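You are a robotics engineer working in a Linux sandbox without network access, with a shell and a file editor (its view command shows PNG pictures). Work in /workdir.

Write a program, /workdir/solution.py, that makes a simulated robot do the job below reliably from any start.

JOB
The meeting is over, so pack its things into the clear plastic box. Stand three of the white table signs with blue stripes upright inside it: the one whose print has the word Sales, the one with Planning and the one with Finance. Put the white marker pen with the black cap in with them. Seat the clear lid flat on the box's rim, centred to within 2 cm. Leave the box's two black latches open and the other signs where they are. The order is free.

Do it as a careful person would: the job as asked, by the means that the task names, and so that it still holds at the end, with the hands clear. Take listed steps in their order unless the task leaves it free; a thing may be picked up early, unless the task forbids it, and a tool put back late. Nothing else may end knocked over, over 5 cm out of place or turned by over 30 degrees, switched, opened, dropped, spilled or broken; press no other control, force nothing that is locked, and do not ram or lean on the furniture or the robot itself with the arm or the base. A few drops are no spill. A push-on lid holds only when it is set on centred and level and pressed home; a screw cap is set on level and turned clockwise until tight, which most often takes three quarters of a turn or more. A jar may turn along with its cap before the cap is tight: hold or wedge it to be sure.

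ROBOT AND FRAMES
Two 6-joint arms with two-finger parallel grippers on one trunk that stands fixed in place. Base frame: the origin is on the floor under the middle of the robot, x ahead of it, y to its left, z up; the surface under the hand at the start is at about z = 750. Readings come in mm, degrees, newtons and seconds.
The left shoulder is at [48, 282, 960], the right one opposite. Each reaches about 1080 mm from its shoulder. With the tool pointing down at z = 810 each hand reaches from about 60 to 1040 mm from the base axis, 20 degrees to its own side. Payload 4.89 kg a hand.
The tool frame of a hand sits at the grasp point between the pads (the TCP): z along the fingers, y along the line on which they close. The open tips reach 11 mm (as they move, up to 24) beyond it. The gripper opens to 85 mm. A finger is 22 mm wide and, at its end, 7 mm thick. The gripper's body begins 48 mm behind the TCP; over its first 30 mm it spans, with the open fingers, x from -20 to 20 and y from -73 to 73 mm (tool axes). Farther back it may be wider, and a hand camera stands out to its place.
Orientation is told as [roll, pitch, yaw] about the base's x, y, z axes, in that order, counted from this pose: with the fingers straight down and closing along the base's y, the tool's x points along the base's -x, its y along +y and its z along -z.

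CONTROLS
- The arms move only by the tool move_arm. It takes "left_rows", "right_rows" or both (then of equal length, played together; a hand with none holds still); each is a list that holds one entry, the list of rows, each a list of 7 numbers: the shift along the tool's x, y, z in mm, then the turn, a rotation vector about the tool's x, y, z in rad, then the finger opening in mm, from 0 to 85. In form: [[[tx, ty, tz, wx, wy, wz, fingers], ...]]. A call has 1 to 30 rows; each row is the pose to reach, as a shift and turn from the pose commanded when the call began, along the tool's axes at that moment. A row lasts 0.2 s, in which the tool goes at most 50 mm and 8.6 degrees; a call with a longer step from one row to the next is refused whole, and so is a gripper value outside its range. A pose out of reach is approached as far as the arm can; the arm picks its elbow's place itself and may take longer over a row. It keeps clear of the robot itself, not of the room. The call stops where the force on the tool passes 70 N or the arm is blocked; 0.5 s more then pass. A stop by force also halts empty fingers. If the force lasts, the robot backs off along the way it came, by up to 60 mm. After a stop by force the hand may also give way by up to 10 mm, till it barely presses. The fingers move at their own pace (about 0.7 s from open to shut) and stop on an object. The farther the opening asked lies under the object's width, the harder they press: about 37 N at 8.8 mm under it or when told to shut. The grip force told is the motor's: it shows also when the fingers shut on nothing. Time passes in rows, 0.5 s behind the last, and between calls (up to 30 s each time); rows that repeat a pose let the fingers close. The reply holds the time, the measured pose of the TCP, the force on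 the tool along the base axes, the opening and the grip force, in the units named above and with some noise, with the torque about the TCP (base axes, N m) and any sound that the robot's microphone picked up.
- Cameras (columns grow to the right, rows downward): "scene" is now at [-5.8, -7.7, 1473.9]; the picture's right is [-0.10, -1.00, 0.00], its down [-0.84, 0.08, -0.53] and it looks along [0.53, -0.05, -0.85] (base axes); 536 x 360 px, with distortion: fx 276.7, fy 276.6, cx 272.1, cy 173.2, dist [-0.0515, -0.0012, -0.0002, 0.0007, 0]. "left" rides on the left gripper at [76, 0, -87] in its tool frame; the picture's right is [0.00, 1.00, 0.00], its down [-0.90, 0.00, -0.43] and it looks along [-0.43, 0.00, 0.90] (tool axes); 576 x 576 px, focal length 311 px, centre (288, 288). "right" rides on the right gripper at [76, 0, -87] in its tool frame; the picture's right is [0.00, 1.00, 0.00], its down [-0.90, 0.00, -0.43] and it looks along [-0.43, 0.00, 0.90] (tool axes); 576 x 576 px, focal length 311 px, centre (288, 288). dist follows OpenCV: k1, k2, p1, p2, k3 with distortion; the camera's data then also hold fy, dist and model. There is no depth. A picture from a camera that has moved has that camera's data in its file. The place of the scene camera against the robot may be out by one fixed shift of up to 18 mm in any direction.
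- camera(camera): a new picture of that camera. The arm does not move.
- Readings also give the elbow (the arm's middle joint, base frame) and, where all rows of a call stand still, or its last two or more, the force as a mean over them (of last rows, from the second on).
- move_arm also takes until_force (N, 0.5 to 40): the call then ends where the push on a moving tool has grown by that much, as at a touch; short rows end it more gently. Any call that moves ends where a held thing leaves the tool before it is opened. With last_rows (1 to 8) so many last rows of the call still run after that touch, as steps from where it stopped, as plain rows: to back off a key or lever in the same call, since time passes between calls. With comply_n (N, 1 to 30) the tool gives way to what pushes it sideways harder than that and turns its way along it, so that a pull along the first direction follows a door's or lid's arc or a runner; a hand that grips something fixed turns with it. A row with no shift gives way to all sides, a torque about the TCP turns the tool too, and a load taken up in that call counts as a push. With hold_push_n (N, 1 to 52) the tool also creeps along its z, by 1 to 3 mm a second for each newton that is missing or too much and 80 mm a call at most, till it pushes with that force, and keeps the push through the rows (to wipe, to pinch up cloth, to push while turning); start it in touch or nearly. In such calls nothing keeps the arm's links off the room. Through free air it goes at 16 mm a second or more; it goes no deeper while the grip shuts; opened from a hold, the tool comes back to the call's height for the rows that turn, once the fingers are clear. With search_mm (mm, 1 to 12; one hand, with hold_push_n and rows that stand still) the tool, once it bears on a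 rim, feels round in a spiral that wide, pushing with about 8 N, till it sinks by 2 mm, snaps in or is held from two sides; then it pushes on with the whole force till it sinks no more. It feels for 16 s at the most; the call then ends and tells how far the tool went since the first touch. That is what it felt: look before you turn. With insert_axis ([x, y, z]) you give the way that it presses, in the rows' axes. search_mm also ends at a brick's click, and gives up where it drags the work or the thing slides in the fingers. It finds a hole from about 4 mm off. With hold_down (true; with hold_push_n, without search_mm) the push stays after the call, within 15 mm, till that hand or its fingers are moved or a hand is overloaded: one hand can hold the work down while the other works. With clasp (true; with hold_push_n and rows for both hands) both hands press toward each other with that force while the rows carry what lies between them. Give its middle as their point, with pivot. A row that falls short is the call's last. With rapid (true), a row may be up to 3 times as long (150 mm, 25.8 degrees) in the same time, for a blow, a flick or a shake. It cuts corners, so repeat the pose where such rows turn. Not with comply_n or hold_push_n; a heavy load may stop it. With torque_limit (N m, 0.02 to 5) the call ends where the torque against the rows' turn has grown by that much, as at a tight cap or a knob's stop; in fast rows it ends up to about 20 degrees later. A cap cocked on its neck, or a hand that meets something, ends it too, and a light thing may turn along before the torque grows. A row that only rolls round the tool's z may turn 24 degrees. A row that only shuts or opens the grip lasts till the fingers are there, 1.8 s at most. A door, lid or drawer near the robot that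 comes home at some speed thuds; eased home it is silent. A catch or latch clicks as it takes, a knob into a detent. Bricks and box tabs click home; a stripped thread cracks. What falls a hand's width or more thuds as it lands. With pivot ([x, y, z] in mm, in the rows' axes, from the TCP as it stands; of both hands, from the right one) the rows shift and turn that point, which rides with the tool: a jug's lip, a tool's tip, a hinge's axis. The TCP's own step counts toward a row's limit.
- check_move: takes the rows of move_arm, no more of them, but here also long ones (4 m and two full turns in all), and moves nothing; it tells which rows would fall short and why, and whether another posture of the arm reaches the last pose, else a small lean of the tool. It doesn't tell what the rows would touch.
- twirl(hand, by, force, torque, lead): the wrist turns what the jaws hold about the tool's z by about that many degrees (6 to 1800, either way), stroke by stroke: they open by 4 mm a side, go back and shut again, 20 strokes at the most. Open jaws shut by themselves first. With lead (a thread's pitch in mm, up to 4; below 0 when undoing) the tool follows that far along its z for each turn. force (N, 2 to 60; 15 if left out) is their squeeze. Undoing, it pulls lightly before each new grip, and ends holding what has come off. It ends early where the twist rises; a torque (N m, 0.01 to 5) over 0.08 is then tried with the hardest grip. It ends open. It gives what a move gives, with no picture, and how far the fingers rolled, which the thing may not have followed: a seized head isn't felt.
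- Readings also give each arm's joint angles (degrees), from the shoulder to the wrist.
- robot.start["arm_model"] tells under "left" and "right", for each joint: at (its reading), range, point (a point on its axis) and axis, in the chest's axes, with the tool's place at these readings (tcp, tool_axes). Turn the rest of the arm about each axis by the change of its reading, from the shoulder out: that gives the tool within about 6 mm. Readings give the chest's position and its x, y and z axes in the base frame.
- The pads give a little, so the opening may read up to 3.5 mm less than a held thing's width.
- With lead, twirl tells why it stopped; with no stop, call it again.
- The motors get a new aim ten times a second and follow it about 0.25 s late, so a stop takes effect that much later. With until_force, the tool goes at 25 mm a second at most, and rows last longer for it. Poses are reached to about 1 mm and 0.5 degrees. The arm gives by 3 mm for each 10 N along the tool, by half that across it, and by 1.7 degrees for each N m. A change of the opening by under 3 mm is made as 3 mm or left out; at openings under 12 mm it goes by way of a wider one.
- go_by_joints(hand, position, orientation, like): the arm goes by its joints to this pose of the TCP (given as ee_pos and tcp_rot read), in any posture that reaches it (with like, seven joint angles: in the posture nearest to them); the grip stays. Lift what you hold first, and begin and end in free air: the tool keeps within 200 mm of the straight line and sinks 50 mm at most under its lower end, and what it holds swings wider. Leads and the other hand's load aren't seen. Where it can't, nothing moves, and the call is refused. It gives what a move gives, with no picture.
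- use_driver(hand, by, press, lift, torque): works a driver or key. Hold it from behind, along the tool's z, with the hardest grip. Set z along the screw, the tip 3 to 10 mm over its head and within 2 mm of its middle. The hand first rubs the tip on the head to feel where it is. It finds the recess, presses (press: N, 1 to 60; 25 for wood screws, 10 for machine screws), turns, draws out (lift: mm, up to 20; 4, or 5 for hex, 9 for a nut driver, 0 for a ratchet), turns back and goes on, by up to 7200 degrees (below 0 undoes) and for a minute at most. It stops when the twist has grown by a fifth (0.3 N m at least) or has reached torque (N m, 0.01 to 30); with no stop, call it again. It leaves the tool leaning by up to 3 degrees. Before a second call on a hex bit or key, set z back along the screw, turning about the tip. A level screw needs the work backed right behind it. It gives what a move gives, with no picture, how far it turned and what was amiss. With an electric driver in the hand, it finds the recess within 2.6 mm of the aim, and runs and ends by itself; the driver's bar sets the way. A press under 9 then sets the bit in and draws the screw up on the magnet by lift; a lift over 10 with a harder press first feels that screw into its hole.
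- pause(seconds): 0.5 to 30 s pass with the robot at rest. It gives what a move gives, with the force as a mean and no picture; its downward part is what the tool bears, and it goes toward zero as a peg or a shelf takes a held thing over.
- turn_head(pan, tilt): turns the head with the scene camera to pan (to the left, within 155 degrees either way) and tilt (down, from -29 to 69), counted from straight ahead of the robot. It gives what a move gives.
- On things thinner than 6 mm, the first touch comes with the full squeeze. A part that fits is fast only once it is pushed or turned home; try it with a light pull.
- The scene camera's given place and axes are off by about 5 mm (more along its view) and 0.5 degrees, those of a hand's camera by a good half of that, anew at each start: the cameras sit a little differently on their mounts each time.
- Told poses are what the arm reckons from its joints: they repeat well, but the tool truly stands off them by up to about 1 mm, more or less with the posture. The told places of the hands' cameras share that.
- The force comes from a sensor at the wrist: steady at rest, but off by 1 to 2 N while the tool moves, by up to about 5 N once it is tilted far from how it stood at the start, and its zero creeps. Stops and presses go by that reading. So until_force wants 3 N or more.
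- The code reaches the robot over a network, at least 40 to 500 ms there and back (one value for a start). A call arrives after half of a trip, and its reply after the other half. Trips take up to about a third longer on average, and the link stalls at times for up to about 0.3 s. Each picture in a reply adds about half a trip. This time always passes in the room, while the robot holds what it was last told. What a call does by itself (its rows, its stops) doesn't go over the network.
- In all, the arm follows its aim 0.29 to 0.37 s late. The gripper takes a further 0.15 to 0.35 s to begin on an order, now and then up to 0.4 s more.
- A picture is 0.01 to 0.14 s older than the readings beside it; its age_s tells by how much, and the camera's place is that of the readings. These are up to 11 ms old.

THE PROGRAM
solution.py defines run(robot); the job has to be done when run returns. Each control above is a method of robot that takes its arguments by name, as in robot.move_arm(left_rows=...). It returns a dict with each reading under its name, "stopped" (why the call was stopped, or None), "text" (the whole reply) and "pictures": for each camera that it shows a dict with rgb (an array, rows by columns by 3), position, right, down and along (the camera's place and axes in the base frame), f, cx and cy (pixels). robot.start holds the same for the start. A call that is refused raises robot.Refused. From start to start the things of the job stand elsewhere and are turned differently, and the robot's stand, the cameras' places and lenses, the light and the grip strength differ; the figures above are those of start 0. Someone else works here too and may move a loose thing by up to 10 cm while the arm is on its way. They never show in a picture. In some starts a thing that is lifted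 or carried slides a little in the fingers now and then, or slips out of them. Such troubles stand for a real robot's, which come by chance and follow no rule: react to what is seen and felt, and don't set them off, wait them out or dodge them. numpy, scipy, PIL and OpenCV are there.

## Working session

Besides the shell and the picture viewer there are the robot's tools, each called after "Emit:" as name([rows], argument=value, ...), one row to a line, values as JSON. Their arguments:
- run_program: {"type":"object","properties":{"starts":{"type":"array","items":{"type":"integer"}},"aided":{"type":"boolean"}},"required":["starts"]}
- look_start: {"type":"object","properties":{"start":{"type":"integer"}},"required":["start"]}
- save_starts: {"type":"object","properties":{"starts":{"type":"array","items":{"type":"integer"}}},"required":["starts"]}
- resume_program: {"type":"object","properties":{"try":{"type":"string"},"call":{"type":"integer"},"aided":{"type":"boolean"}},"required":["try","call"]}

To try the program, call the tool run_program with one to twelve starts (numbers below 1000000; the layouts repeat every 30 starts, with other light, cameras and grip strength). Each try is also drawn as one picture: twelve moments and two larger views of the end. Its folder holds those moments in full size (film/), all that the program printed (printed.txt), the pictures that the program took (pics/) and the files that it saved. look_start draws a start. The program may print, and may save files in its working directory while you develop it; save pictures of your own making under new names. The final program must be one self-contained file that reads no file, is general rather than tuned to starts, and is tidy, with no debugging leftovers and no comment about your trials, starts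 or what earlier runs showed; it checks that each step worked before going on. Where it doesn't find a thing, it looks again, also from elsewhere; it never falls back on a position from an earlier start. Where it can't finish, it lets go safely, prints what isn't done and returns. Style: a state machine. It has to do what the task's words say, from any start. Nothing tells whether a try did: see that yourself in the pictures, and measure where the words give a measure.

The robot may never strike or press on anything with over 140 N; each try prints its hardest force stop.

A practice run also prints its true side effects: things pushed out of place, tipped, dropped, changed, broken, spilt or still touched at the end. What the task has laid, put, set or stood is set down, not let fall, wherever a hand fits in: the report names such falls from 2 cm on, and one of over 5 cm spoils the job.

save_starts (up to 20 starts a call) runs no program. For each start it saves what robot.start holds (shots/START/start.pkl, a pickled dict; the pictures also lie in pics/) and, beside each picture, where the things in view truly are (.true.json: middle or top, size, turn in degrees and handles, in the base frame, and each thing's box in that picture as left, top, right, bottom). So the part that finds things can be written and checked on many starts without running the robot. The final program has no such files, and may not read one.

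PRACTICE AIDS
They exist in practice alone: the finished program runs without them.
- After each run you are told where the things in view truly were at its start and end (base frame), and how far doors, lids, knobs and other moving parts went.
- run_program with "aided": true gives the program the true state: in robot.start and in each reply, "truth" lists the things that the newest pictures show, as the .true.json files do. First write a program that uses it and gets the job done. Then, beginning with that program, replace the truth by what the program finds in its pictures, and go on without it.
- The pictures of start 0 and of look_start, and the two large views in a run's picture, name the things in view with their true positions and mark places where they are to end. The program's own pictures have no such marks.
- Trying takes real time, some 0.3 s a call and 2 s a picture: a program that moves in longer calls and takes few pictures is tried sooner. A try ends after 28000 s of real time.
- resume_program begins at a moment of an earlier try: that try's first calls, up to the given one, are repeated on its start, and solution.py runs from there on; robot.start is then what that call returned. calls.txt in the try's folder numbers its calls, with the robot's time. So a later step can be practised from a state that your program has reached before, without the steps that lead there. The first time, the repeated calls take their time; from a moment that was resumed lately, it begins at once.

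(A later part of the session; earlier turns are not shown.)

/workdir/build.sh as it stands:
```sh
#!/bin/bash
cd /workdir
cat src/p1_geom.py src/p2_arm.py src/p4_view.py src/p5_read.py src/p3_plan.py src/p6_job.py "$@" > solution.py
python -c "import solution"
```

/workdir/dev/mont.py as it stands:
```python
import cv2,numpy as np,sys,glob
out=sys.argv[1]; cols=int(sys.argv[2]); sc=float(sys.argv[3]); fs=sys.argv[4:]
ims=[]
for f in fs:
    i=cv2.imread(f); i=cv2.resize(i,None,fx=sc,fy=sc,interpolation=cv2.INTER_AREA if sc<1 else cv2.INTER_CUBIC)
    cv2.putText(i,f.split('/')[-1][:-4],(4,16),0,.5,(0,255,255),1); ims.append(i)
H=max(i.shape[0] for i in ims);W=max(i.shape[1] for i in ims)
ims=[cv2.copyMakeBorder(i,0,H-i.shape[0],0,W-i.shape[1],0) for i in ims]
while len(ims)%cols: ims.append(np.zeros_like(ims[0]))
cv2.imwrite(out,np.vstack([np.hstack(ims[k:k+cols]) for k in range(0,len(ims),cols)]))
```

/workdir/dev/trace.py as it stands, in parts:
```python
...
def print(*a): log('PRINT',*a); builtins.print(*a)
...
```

View /workdir/runs/066_start171/film.png

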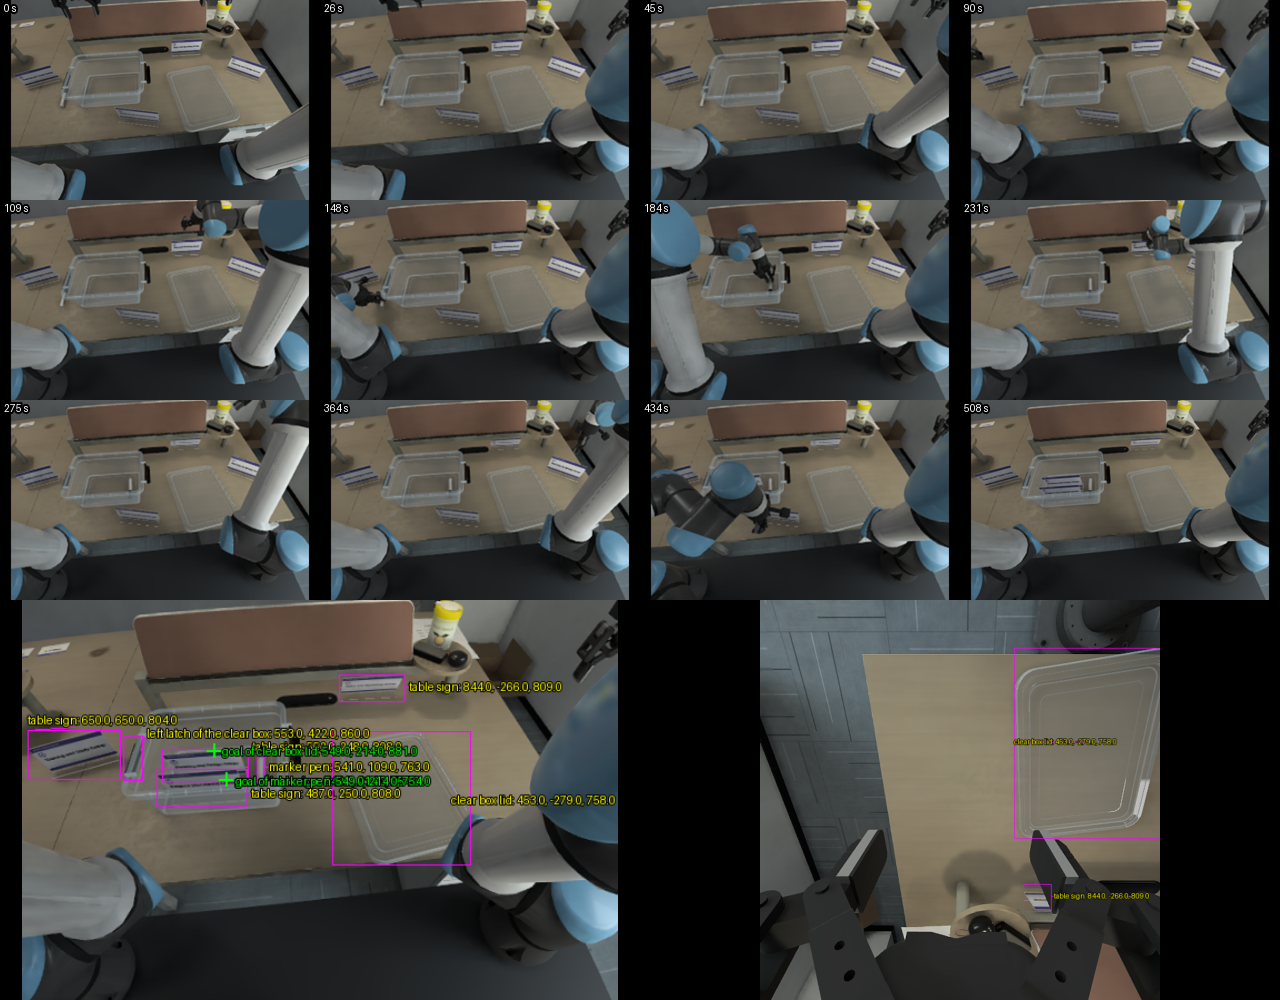

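```bash
cd /workdir/runs/066_start171 && python ../../dev/mont.py /tmp/m171.png 3 0.7 pics/110_left.png pics/117_right.png pics/131_right.png pics/134_right.png pics/137_right.png pics/141_right.png; cd /workdir; cat > solution.py <<'E'
def run(robot):
    s=robot.start
    print({k:s[k] for k in ('right_ee_pos','right_tcp_rot','right_gripper_width','right_ft_force')})
    for cam in ('right','scene'):
        r=robot.camera(camera=cam)
        print([(t['centre'],t['tilt'],t['yaw']) for t in r.get('truth',[]) if t['name']=='table sign' and t['centre'][0]>700 and t['centre'][1]<0])
E
```

```text
(no output)
```

View /tmp/m171.png

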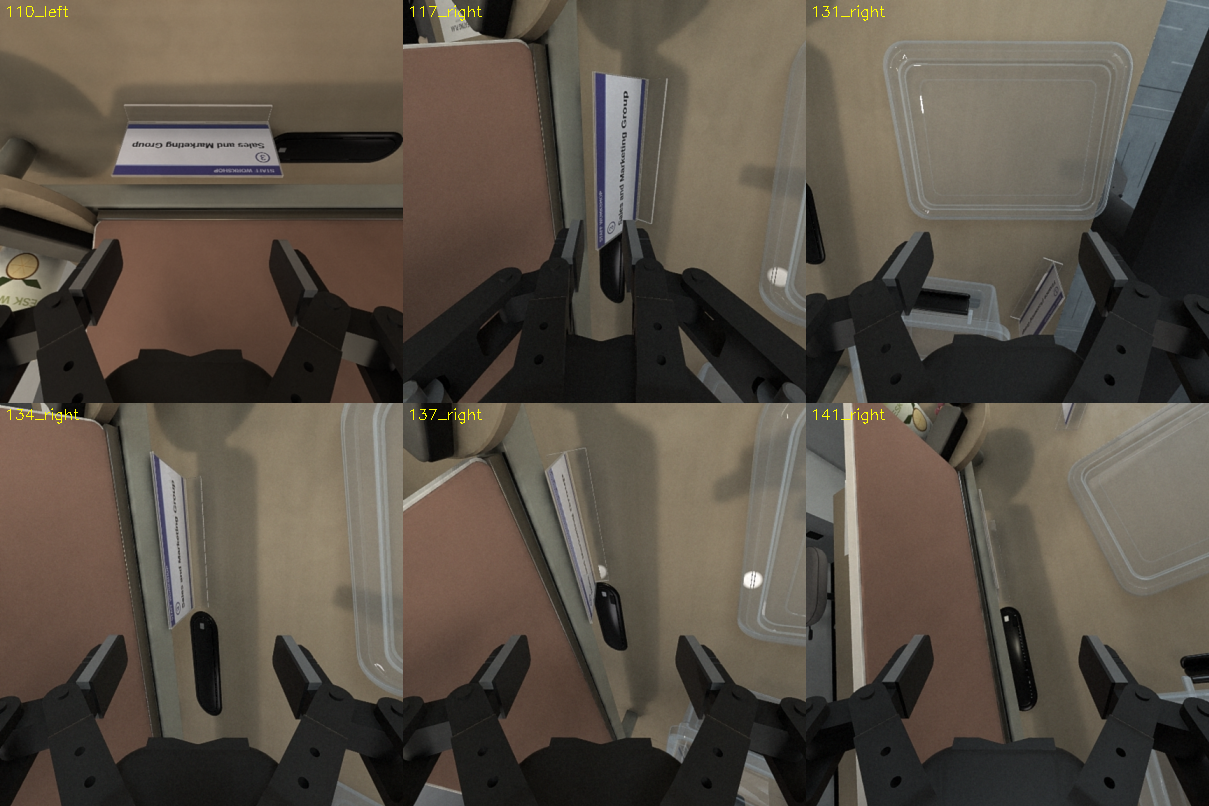

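Emit:
resume_program(try="066_start171", call=96, aided=true)

```text
start 171: the program ran to its end; ended at 230 s after 2 calls; force stops 0; side effects: none; picture: runs/067_start171/film.png
truly, at the start (base frame, mm): table sign middle [806.0, -266.0, 804.0], turned 89.0 degrees; storage box top [549.0, 214.0, 754.0], turned -91.0 degrees; table sign middle [581.0, -584.0, 804.0], turned -124.0 degrees; table sign middle [334.0, 64.0, 804.0], turned 77.0 degrees; marker pen middle [508.0, 480.0, 759.0], turned -90.0 degrees; clear box lid middle [453.0, -279.0, 758.0], turned 8.0 degrees; rim of the clear storage box top [549.0, 214.0, 881.0], turned -91.0 degrees; clear storage box middle [549.0, 214.0, 822.0], turned -91.0 degrees; right latch of the clear box middle [545.0, 6.0, 860.0], turned to 158.0 degrees (shut 0.0, open 158.0); left latch of the clear box middle [553.0, 422.0, 860.0], turned to 158.0 degrees (shut 0.0, open 158.0)
truly, at the end (base frame, mm): table sign middle [806.0, -266.0, 804.0], turned 89.0 degrees; storage box top [549.0, 214.0, 754.0], turned -91.0 degrees; table sign middle [581.0, -584.0, 804.0], turned -124.0 degrees; table sign middle [334.0, 64.0, 804.0], turned 77.0 degrees; marker pen middle [541.0, 109.0, 763.0], turned -91.0 degrees; clear box lid middle [453.0, -279.0, 758.0], turned 8.0 degrees; rim of the clear storage box top [549.0, 214.0, 881.0], turned -91.0 degrees; power bank middle [846.0, -441.0, 917.0], turned -133.0 degrees; right cable flap middle [858.0, -52.0, 752.0], turned to -0.0 degrees (shut 0.0, open 100.0); wipes canister middle [905.0, -492.0, 963.0], turned -123.0 degrees; yellow canister lid middle [905.0, -492.0, 1020.0], turned -123.0 degrees; canister flap middle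 [906.0, -491.0, 1032.0], turned to -0.0 degrees (shut 0.0, open 130.0); left latch of the clear box middle [553.0, 422.0, 860.0], turned to 158.0 degrees (shut 0.0, open 158.0); right latch of the clear box middle [545.0, 6.0, 860.0], turned to 158.0 degrees (shut 0.0, open 158.0); table sign middle [650.0, 650.0, 804.0], turned -76.0 degrees
truly, parts that move: right latch of the clear box turns from 0 (shut) to 158 (open) degrees: 158 at the start, 158 to 158 on the way, 158 at the end; left latch of the clear box turns from 0 (shut) to 158 (open) degrees: 158 at the start, 158 to 158 on the way, 158 at the end; earbud case lid turns from 0 (shut) to 100 (open) degrees: -0 at the start, -0 to -0 on the way, -0 at the end; canister flap turns from 0 (shut) to 130 (open) degrees: -0 at the start, -0 to -0 on the way, -0 at the end; right cable flap turns from 0 (shut) to 100 (open) degrees: -0 at the start, -0 to -0 on the way, -0 at the end
{'right_ee_pos': [788.0, -266.0, 865.8], 'right_tcp_rot': [-38.2, -0.1, 89.2], 'right_gripper_width': 24.0, 'right_ft_force': [1.3, -0.3, -0.2]}
[([806.0, -266.0, 804.0], 0, 89.0)]
[([806.0, -266.0, 804.0], 0, 89.0)]
```

```bash
cd /workdir && ./build.sh && md5sum solution.py
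```

```text
0d7446ba5399b8397f7df07ef89adc48  solution.py
```

```bash
cd /workdir && md5sum solution.py && wc -l solution.py src/* && ls runs | tail -8 && cat runs/066_start171/printed.txt && sed -n 88,112p runs/066_start171/calls.txt | cut -c1-260
```

```text
0d7446ba5399b8397f7df07ef89adc48  solution.py
  1951 solution.py
   294 src/p1_geom.py
   202 src/p2_arm.py
   356 src/p3_plan.py
   462 src/p4_view.py
    79 src/p5_read.py
   558 src/p6_job.py
  3902 total
066_start170
066_start171
066_start172
066_start173
066_start174
066_start182
066_start237
067_start171
Setback in TAKE: the fingers did not close on the Sales
Not done: the Sales sign is not standing in the box; the lid is not seated on the box.
88 206.3 s camera
89 208.2 s check_move
90 214.2 s move_arm
91 214.7 s check_move
92 219.3 s move_arm
93 219.7 s camera
94 221.5 s move_arm
95 221.9 s check_move
96 229.0 s move_arm
97 231.3 s move_arm
98 232.8 s move_arm
99 234.6 s move_arm
100 237.2 s move_arm
101 237.6 s check_move
102 240.7 s move_arm
103 241.6 s check_move
104 244.6 s move_arm
105 245.0 s camera
106 246.3 s check_move
107 249.3 s move_arm
108 249.7 s camera
109 250.9 s check_move
110 253.5 s move_arm
111 253.9 s camera
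112 255.3 s check_move
```

```bash
cd /workdir && cat src/p6_job.py
```

```text
# ---------------------------------------------------------------- the job

WORKSPACE = (150, 950, -900, 850)
SURVEY_HEIGHT = DESK + 440
# x, y, pitch and yaw of the hand
SURVEY = {"left": [(330, 320, -5, 0), (520, 500, -10, -90), (660, 380, 20, 0), (600, 200, -25, 0), (520, 130, -10, 90)],
          "right": [(330, -380, -5, 0), (520, -520, -10, 90), (660, -400, 20, 0), (600, -330, -25, 0),
                    (520, -200, -10, -90)]}
SURVEY_SHIFTS = [(0, 0, 0), (60, 80, 25), (-40, -80, -25), (40, -40, 40), (-30, 50, -40)]
# distance and slant of a close look
CLOSE_LOOK = {"sign": (290, 50), "pen": (300, 10), "lid": (400, 10), "box": (430, 10)}
WIDE_LOOK = {"sign": (450, 28), "pen": (450, 28), "lid": (600, 15), "box": (600, 15)}
SIGN_SPACING = 64.0
OTHER_SIGN = "other sign"
MAX_TRIES, MAX_SEARCHES, MAX_PLACES, MAX_SETBACKS, MAX_STEPS = 12, 3, 2, 30, 600


class State(enum.Enum):
    START = enum.auto()
    SURVEY = enum.auto()
    CHOOSE = enum.auto()
    INSPECT = enum.auto()
    SEARCH = enum.auto()
    PLAN = enum.auto()
    APPROACH = enum.auto()
    TAKE = enum.auto()
    CARRY = enum.auto()
    SET_DOWN = enum.auto()
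    RECOVER = enum.auto()
    FINISH = enum.auto()
    DONE = enum.auto()


class Job:
    """The state machine. Each state is the method of its name, and returns the next state."""

    def __init__(self, robot):
        self.link = Link(robot)
        self.arms = [Arm(self.link, "left"), Arm(self.link, "right")]
        self.box, self.lid, self.pen, self.screen = (
            Thing(kind, np.eye(4), kind, lost=True) for kind in ("box", "lid", "pen", "screen"))
        self.things = [self.box, self.lid, self.pen, self.screen, Thing("stand", standing(0, 0, 0))]
        self.planner = Planner(self.arms, self.things, self.screen, self.box)
        self.arm = self.arms[0]     # the one that may be away from its parking pose
        self.subject = None         # the thing that is being dealt with
        self.just_seen = None
        self.transfer = None
        self.into_box = True
        self.way_out = []
        self.surveys = 0

    def run(self):
        state, steps, setbacks = State.START, 0, 0
        while state is not State.DONE:
            steps += 1
            if steps > MAX_STEPS or setbacks > MAX_SETBACKS:
                state = State.FINISH
            try:
                state = getattr(self, state.name.lower())()
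            except Exception as setback:
                print(f"Setback in {state.name}: {setback}")
                setbacks += 1
                state = State.DONE if state is State.FINISH else State.RECOVER
        left = self.undone()
        print("Not done: " + "; ".join(left) + "." if left else "All is packed and the lid is seated.")

    # ---- what is known

    @property
    def signs(self):
        return [thing for thing in self.things if thing.kind == "sign"]

    @property
    def wanted_signs(self):
        return [sign for sign in self.signs if sign.name in WORDS]

    @property
    def contents(self):
        """What has to go into the box, as far as it has been found."""
        return [self.pen] + self.wanted_signs

    def in_box(self, thing):
        points = apply(inverse(self.box.frame), thing.points())
        return bool((np.abs(points[:, :2]) < MOUTH_HALF).all() and points[:, 2].max() < BOX_RIM - 10)

    def stands_in_box(self, sign):
        return self.in_box(sign) and lean(sign.frame) < 5

    def done(self, thing):
        """Whether the thing was set down and seen in its place. A sign must also leave room for the others."""
        if self.box.lost or thing.lost or thing.doubted or not thing.placed:
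            return False
        local = inverse(self.box.frame) @ thing.frame
        if thing is self.lid:
            return bool(np.hypot(*local[:2, 3]) < 8 and abs(local[2, 3] - LID_SEAT) < 4 and lean(local) < 1.5)
        if thing is self.pen:
            return self.in_box(thing)
        ends = apply(local, [(-SIGN_HALF, 0, 0), (SIGN_HALF, 0, 0)])[:, 1]
        in_line = bool(np.abs(ends - SIGN_SPACING * round(ends.mean() / SIGN_SPACING)).max() < 14)
        return self.stands_in_box(thing) and (in_line or all(map(self.stands_in_box, self.wanted_signs)))

    def packed(self):
        return sum(self.done(thing) for thing in self.contents) == len(WORDS) + 1

    def undone(self):
        packed = [thing.name for thing in self.contents if self.done(thing)]
        left = [f"the {word} sign is not standing in the box" for word in WORDS if word not in packed]
        left += ["the pen is not in the box"] * (self.pen.name not in packed)
        return left + ["the lid is not seated on the box"] * (not self.done(self.lid))

    def rank(self, thing):
        """First what has fallen over or onto the box, from the top down, then the pen; last what keeps failing."""
        points = apply(inverse(self.box.frame), thing.points())
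        astray = lean(thing.frame) > 5 or (np.abs(points[:, :2]) < RIM_HALF).all(1).any()
        return thing.tries // 5, -thing.middle[2] * astray, thing is not self.pen, thing.tries

    def goals(self, thing):
        """Costs and frames of the places at which the thing should end."""
        if not self.into_box:
            return self.planner.free_places(thing)
        if thing is self.lid:
            return [(0, self.box.frame @ shift(z=LID_SEAT))]
        floor = self.box.frame @ shift(z=BOX_FLOOR)
        if thing is self.pen:
            return [(abs(across) / 10, floor @ standing(end * 110, across, 90, 0))
                    for end in (-1, 1) for across in (0, -20, 20)]
        return [(abs(abs(along) - 35) / 8, floor @ shift(along, slot * SIGN_SPACING))
                for along in (-35, 35, -45, 45, -20, 20, 0) for slot in (-1, 0, 1)]

    def update(self, thing, frame):
        """Take over a newly seen frame. What stands in the box goes along with it, and rests on its floor."""
        if thing is self.box and not thing.lost:
            travel = displacement(thing, Thing("box", frame))
            frame = frame @ turn("z", 180 * round((heading(thing.frame) - heading(frame)) / 180))
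            for other in self.contents + [self.lid]:
                if travel > 8 and other.placed and apart(other.frame, thing.frame) < RIM_HALF[0]:
                    other.frame = frame @ inverse(thing.frame) @ other.frame
                    other.doubted |= travel > 30
        thing.frame, thing.lost = frame, False
        if thing in self.contents and not self.box.lost and self.in_box(thing):
            thing.frame = shift(z=max(0, DESK + BOX_FLOOR - thing.lowest)) @ frame

    def covered(self):
        """Whether the lid lies on the box or leans against it."""
        if self.lid.lost or self.box.lost:
            return False
        points = apply(inverse(self.box.frame), self.lid.points())
        return bool(((np.abs(points[:, :2]) < RIM_HALF).all(1) & (points[:, 2] > 60)).any())

    def possible(self, thing):
        """False for what would lie in the desk or on its head, and for a lid that dips into the box or floats."""
        if thing.lowest < DESK - 15 or lean(thing.frame) > 150:
            return False
        if thing.kind != "lid" or self.box.lost:
            return True
        points = apply(inverse(self.box.frame), thing.points())
        over = points[(np.abs(points[:, :2]) < FLOOR_HALF).all(1), 2]
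        return over.min() > BOX_RIM - 30 if len(over) else thing.lowest < DESK + 25

    def readable(self, sign, view):
        """Whether the view shows the whole line of the sign's print, near enough and with nothing in front of it."""
        return (view.legibility(sign) > 0.5 and view.shares(sign).min() > 0.95
                and not self.planner.hidden(sign, view.eye, [PRINT_LINE]))

    def sight(self, thing, view, strictness=1.0):
        """The thing as the view shows it near its last place, or None. A sign is best known by its word."""
        signs = [sign for sign in self.signs if sign.name and not sign.lost and sign is not thing]
        toward_eye = thing.face * np.sign((view.eye - thing.middle) @ thing.face)
        view = view.without([sign for sign in signs if (sign.middle - thing.middle) @ toward_eye > 0])
        alone = view.without(signs) if thing.kind == "sign" else view
        same = Thing(thing.kind, thing.frame)
        settle([view, *thing.views], same)
        if thing.kind == "sign" and lean(thing.frame) > 5:
            found = [upended([view, *thing.views], same)]
        else:
            found = spot([view], thing.kind, [attitude(thing.frame)], around(thing, 115), signs)
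        merits = {}
        for other in filter(self.possible, found + [same]):
            word, by_word = None, False
            if thing.name in WORDS:
                word = read(view, other)
                by_word = word or (self.readable(other, view) and not self.stands_in_box(other))
            if word == thing.name if by_word else strength([alone], other) >= strictness * PROOF[thing.kind]:
                merits[other] = strength([view], other) + 0.04 * (other is same) + 0.12 * bool(word)
        return max(merits, key=merits.get, default=None)

    def mixed_up(self, thing, view):
        """If another of the three signs is found in this one's place, change their names over."""
        word = read(view, thing) if thing.name in WORDS else None
        for other in self.wanted_signs:
            if other is not thing and other.name == word:
                other.name, thing.name = thing.name, other.name
                other.placed = thing.placed = other.placed and thing.placed
                other.doubted = thing.doubted = True
                return True
        return False

    # ---- moves

    def drive(self, arm, goal):
        ways = self.planner.routes(arm, arm.aim, arm.unwound(goal), max(arm.opening, arm.width))
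        for way in itertools.islice(ways, 3):
            if arm.reaches(way):
                arm.follow(way)
                return True
        return False

    def travel(self, arm, goal, opening=OPEN):
        """Bring the empty hand to the goal, the other arm being parked first. False if there is no way."""
        if arm is not self.arm:
            if not self.drive(self.arm, self.arm.park):
                return False
            self.arm = arm
        arm.opening = opening
        return self.drive(arm, goal)

    def look(self, thing, distance, slant):
        for arm, pose in self.planner.looks(thing, distance, slant)[:12]:
            if self.travel(arm, pose):
                return View(arm.picture(), arm)
        return None

    def lose_load(self):
        """What the hand held has left it, and has to be searched for from there."""
        thing, self.arm.load = self.arm.load, None
        thing.frame, thing.lost = self.arm.frame @ inverse(self.transfer.grip.hold), True
        thing.forget_looks()

    def let_go(self):
        """Lower what the hand holds until it rests on something or the arm goes no lower, and open the fingers."""
        arm = self.arm
        start = arm.aim
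        with contextlib.suppress(Setback):
            arm.feel(at_height(start, DESK + 15), 8)
        self.lose_load()
        arm.grip(self.transfer.grip.opening)
        arm.follow([start], 25)

    # ---- states

    def start(self):
        for arm in self.arms:
            arm.follow([arm.park])
        return State.SURVEY

    def survey(self):
        """Look over the whole desk with both hands' cameras for all that is missing; have other signs read anew."""
        dx, dy, spin = SURVEY_SHIFTS[self.surveys]
        self.surveys += 1
        views, pads = [], []
        for arm in self.arms:
            pictures, mounts = [], []
            for x, y, pitch, yaw in SURVEY[arm.name]:
                if self.travel(arm, np.array([x + dx, y + dy, SURVEY_HEIGHT, 0, pitch, yaw + spin])):
                    pictures.append(arm.picture())
                    mounts.append(inverse(arm.frame) @ camera_frame(pictures[-1]))
            if pictures and not arm.lens_steps.any():
                arm.mount = np.mean(mounts, 0)
                pads.append(calibrate(arm, pictures))
            views += [View(picture, arm) for picture in pictures]
        if not views:
            raise Setback("no picture of the desk could be taken")
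        if self.screen.lost:
            screen = spot(views, "screen", [shift(z=DESK)], (650, 1050, -200, 250))[0]
            if support(views, screen) < PROOF["screen"]:
                return State.CHOOSE
            self.update(self.screen, screen.frame)
            self.things.append(Thing("shelf", screen.frame @ shift(*SHELF_PLACE)))
        for thing in [self.box, self.lid] + self.contents:
            if thing.lost:
                thing.forget_looks()
                self.rediscover(thing, views, WORKSPACE)
                thing.searches = MAX_SEARCHES if thing.lost else 0
        if len(self.wanted_signs) < len(WORDS):
            known = [sign for sign in self.signs if not sign.lost]
            for sign in known:
                if sign.name == OTHER_SIGN:
                    sign.name, sign.tries = "", sign.tries + 1
            self.things += distinct(views, spot(views, "sign", [shift(z=DESK)], WORKSPACE, known, 9), known)
        if len(pads) == len(self.arms):
            plain = [thing for thing in [self.box, self.lid, *self.signs]
                     if not thing.lost and strength(views, thing) > 0.3]
            fit(sightings(views, plain) + pads, plain, (1.5, 0), arms=self.arms)
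        return State.CHOOSE

    def rediscover(self, thing, views, region):
        """Take the likeliest place of a lost thing from the views. A close look has to confirm it."""
        known = [other for other in self.planner.obstacles(thing) if other.kind == thing.kind]
        views, proof = [view.without(known) for view in views], PROOF[thing.kind]

        plain = spot(views, thing.kind, fallen_rests(thing.kind) if thing.tries else [shift(z=DESK)], region, known, 3)
        askew = []
        if thing is self.lid and not self.box.lost:
            if not any(strength(views, other) > 1.3 * proof and self.possible(other) for other in plain):
                askew = sift(views, "lid", "outline", leaning_lids(self.box))
        elif thing.kind == "sign" and region is not WORKSPACE and len(views) > 1:
            askew = sift(views, "sign", "sign", tumbled_signs(views, region))
            askew += [upended(views, other) for other in askew]

        def merit(other):
            errors = sum(displacement(other, wrong) < 15 for wrong in thing.mistakes)
            return support(views, other) * (1 if other in plain else 0.9) / 2 ** errors

        found = [other for other in plain + askew
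                 if merit(other) > proof and strength(views, other) > 0.5 * proof and self.possible(other)]
        if found:
            self.update(thing, max(found, key=merit).frame)
            thing.doubted = thing is self.box or thing.tries > 0

    def choose(self):
        """Decide what to do next: find, confirm, or move something."""
        can_survey = self.surveys < len(SURVEY_SHIFTS)
        if self.screen.lost:
            return State.SURVEY if can_survey else State.FINISH
        active = [thing for thing in [self.box, self.lid] + self.contents if thing.tries < MAX_TRIES]
        missing = [thing for thing in active if thing.lost and not self.covered()]
        for self.subject in missing:
            if self.subject.searches < MAX_SEARCHES:
                return State.SEARCH
        for self.subject in sorted(self.signs, key=lambda sign: -sign.place[1]):
            if not self.subject.name:
                return State.INSPECT
        if can_survey and (missing or len(self.wanted_signs) < len(WORDS)):
            return State.SURVEY
        active = [thing for thing in active if not thing.lost]
        if self.box not in active or not self.undone():
            return State.FINISH
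        for self.subject in active:
            if self.subject.doubted:
                return State.INSPECT
        todo = [self.lid] if self.packed() or self.covered() else [t for t in self.contents if not self.done(t)]
        todo = [thing for thing in todo if thing in active]
        if not todo:
            return State.FINISH
        self.subject = min(todo, key=self.rank)
        return State.PLAN if self.subject is self.just_seen else State.INSPECT

    def inspect(self):
        """Take a close look at the subject to confirm and refine its place, and read it if it is a new sign."""
        thing, self.just_seen = self.subject, None
        for _ in range(2):
            view = self.look(thing, *CLOSE_LOOK[thing.kind])
            if view is None:
                break
            thing.eyes.append(view.eye)
            seen = self.sight(thing, view)
            if seen is None:
                if self.mixed_up(thing, view):
                    return State.CHOOSE
                continue
            thing.rechecked = thing.rechecked and displacement(seen, thing) < 8
            self.update(thing, seen.frame)
            if not thing.name:
                word = read(view, thing)
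                if word and word not in [sign.name for sign in self.signs]:
                    thing.name = word
                elif self.readable(thing, view):
                    break
                else:
                    continue
            thing.forget_looks()
            thing.doubted, self.just_seen = False, thing
            return State.CHOOSE
        if thing.name:
            thing.mistakes.append(Thing(thing.kind, thing.frame))
            thing.lost, thing.tries = True, thing.tries + 1
        elif view is None or seen or thing.tries:
            thing.name = OTHER_SIGN
        else:
            self.things.remove(thing)
        return State.CHOOSE

    def search(self):
        """Look for a lost thing round the place where it was last, from new sides each time."""
        thing = self.subject
        thing.searches += 1
        thing.vanished_at = thing.vanished_at or tuple(thing.middle[:2])
        area = Thing("pen", standing(*thing.vanished_at, 30 * thing.searches, DESK + 40), eyes=thing.eyes)
        for _ in range(4):
            view = self.look(area, *WIDE_LOOK[thing.kind])
            if view:
                thing.eyes.append(view.eye)
                thing.views.append(view)
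        if thing.views:
            self.rediscover(thing, thing.views, around(area, 300))
            thing.doubted, thing.eyes = True, thing.eyes if thing.lost else []
        return State.CHOOSE

    def plan(self):
        """Choose arm, grip and goal. What cannot go straight into the box is first put on a free part of the desk."""
        thing, self.just_seen = self.subject, None
        thing.tries += 1
        ready = thing is not self.lid or self.packed()
        ways = [(True, False)] * ready + [(False, True)] * (thing.kind == "sign") + [(False, False)]
        for snug, (self.into_box, by_foot) in itertools.product((False, True), ways):
            self.transfer = self.planner.transfer(thing, self.goals(thing), by_foot, snug)
            if self.transfer:
                return State.APPROACH
        thing.tries += MAX_TRIES // 4
        return State.CHOOSE

    def approach(self):
        """Go over the thing, see that it is still there, and bring the open fingers round it."""
        plan, thing = self.transfer, self.subject
        arm, peek = plan.arm, plan.hover
        thing.misses.append(plan.grasp)
        if thing.kind == "sign":
            poses = [moved(plan.hover, *(side * thing.frame[:2, 1])) for side in (0, -75, 75)]
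            poses = [pose for pose in poses if self.planner.path_room(arm, [plan.hover, pose], 40) >= MARGIN] or [peek]
            eyes = [apply(frames_of(pose), arm.mount[:3, 3]) for pose in poses]
            peek = poses[int(np.argmax([min(0.0016, legibility(eye, thing)) for eye in eyes]))]
        if not self.travel(arm, peek, plan.opening):
            return State.CHOOSE
        view = View(arm.picture(), arm)
        seen = self.sight(thing, view)
        changed = displacement(seen, thing) > 8 if seen else strength([view], thing) < 0.7 * PROOF[thing.kind]
        if changed and not thing.rechecked:
            thing.rechecked = True
            thing.misses.pop()
            return State.CHOOSE
        arm.follow([plan.hover], 25)
        if not arm.reaches([plan.grasp, *plan.exit]):
            return State.CHOOSE
        self.way_out = [plan.hover]
        up = thing.frame[:3, 2] if thing is self.lid else -frames_of(plan.grasp)[:3, 2]
        if thing is self.lid:
            touched = arm.feel(moved(plan.grasp, *(14 * up)), 5) or arm.feel(moved(plan.grasp, *(-12 * up)), 3, 1.5)
        else:
            touched = arm.feel(plan.grasp, 5)
        if touched and (arm.aim[:3] - plan.grasp[:3]) @ up > plan.grip.slack:
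            raise Setback(f"the fingers met something before they were round the {thing.name}")
        if touched and thing is not self.lid:
            arm.play(np.array([moved(arm.aim, *(3.2 * up))] * 2))
        return State.TAKE

    def take(self):
        """Shut the fingers, check the grip and lift. The pen is taken as deep as what it lies on allows."""
        plan, thing, arm = self.transfer, self.subject, self.arm
        if thing is self.pen:
            arm.grip(SNUG_OPENING["pen"])
            arm.feel(backed(arm.aim, -9), step=1.2)
        arm.grip(0)
        if not -2.5 < arm.width - HELD_WIDTH[thing.kind] < (6 if plan.grip.by_foot else 3):
            arm.grip(plan.opening)
            raise Setback(f"the fingers did not close on the {thing.name}")
        thing.misses, thing.mistakes, thing.searches = [], [], 0
        thing.placed = thing.rechecked = False
        arm.load, arm.load_width, self.way_out = thing, min(arm.width, HELD_WIDTH[thing.kind]), plan.exit[-1:]
        arm.follow(plan.exit, 20, 4)
        self.way_out = []
        return State.CARRY

    def carry(self):
        """Bring the thing over its goal, and see that the box is still there."""
        plan, thing, arm = self.transfer, self.subject, self.arm
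        options = self.planner.settings(arm, thing, plan.grip, arm.aim, self.goals(thing))
        options = [option for option in options
                   if all(np.linalg.norm(option[2][:3] - pose[:3]) > 80 for pose in plan.barred)]
        ways = ((goal, setting, way) for _, goal, setting in options[:20]
                for way in self.planner.carries(arm, thing, plan.grip, arm.aim, goal, setting)
                if arm.reaches(way))
        plan.goal, plan.setting, way = next(ways, (None, None, None))
        if way is None:
            raise Setback(f"there is no free way for the {thing.name}")
        arm.follow(way, 24, 5)
        if not arm.reaches([moved(plan.setting, z=-8), *plan.retreat(plan.setting, arm.aim)]):
            plan.barred.append(plan.setting)
            return State.CARRY
        if self.into_box:
            view = View(arm.picture(), arm)
            seen = self.sight(self.box, view, 0.7)
            if seen and displacement(seen, self.box) > 10 and support([view], seen) > support([view], self.box) + 0.1:
                self.update(self.box, seen.frame)
                return State.CARRY
        return State.SET_DOWN

    def set_down(self):
        """Lower the thing until it rests, let go and draw back. A pen that has swung down is pressed level."""
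        plan, thing, arm = self.transfer, self.subject, self.arm
        self.way_out = [arm.aim]
        if thing is self.lid and self.into_box:
            self.hook_lid()
        else:
            arm.feel(moved(plan.setting, z=9), 10 if thing is self.pen else 4)
            arm.feel(moved(plan.setting, z=-12), step=1.5)
        if arm.aim[2] - plan.setting[2] > 35:
            raise Setback(f"the {thing.name} met something above its place")
        arm.load = None
        thing.frame, thing.placed, thing.doubted = plan.goal, True, True
        if self.into_box:
            last = thing is not self.lid and all(other.placed for other in self.contents)
            for other in [self.box] + self.wanted_signs * last:
                other.doubted = True
        self.way_out = plan.retreat(arm.aim, self.way_out[0])
        arm.grip(RIGHTING_OPENING if plan.grip.by_foot else plan.grip.opening - 4)
        for speed in (4, 15, 25) if plan.grip.by_foot else (25,):
            arm.follow(self.way_out[:1], speed)
            self.way_out.pop(0)
        return State.CHOOSE

    def hook_lid(self):
        """Work the far skirt of the lid down over the rim, draw the box square with it, and lower the near side."""
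        plan, arm = self.transfer, self.arm
        tool = frames_of(plan.setting)
        far = plan.goal[:3, 3] - tool[:3, 3]
        axes = plan.goal @ turn("z", 90 * round((np.degrees(np.arctan2(far[1], far[0])) - heading(plan.goal)) / 90))
        axes[:3, 3] = tool[:3, 3]

        def pose(ahead, aside, up, tilt):
            frame = axes @ shift(ahead, aside, up) @ turn("y", tilt) @ inverse(axes) @ tool
            return arm.unwound(pose_of(frame))

        arm.follow([pose(5, 0, 55, 5)], 10, 2)
        arm.feel(pose(5, 0, 20, 5), 6)
        for ahead, aside, tilt in ((5, 5, 5.3), (4, -5, 5.6), (3, 3, 6), (0, 1, 6), (-10, 1, 6), (-8, 1, 5.5)):
            arm.feel(pose(ahead, aside, 20, tilt), 12, 3)
        if not arm.feel(pose(-8, 1, 2, 1), 6, 2):
            arm.feel(pose(-8, 1, -6, 0), 5, 1.5)

    def recover(self):
        """Get clear after a setback and doubt all near the hand. What it still holds goes to a free place."""
        arm, self.just_seen = self.arm, None
        for thing in [self.box, self.lid] + self.contents:
            sheltered = thing is not self.lid and self.done(thing) and (thing is self.pen or self.subject is self.lid)
            if apart(thing.frame, arm.frame) < 200 + EXTENTS[thing.kind] and not sheltered:
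                thing.doubted = True
        if arm.load is not None and not arm.holding:
            self.lose_load()
            self.link.call("pause", seconds=1.5)
        rise = 30 if arm.aim[2] < SURVEY_HEIGHT else 0
        ways = [self.way_out] + [[moved(arm.aim, x, y, rise)] for x, y in ((0, 0), (30, 0), (0, 30), (0, -30))]
        self.way_out = []
        arm.follow(next((way for way in ways if way and arm.reaches(way)), ways[1]), 20)
        if arm.load is None:
            return State.CHOOSE
        plan = self.transfer
        plan.setbacks += 1
        if plan.setbacks <= MAX_PLACES:
            plan.barred += [plan.setting] * (plan.setting is not None)
            self.into_box = False
            return State.CARRY
        self.let_go()
        return State.CHOOSE

    def finish(self):
        """Put down what is still held, and take the hands clear."""
        if self.arm.holding:
            self.let_go()
        self.arm.load = None
        if not self.drive(self.arm, self.arm.park):
            self.arm.follow([at_height(self.arm.aim, SURVEY_HEIGHT)], 20)
        return State.DONE


def run(robot):
    Job(robot).run()
```

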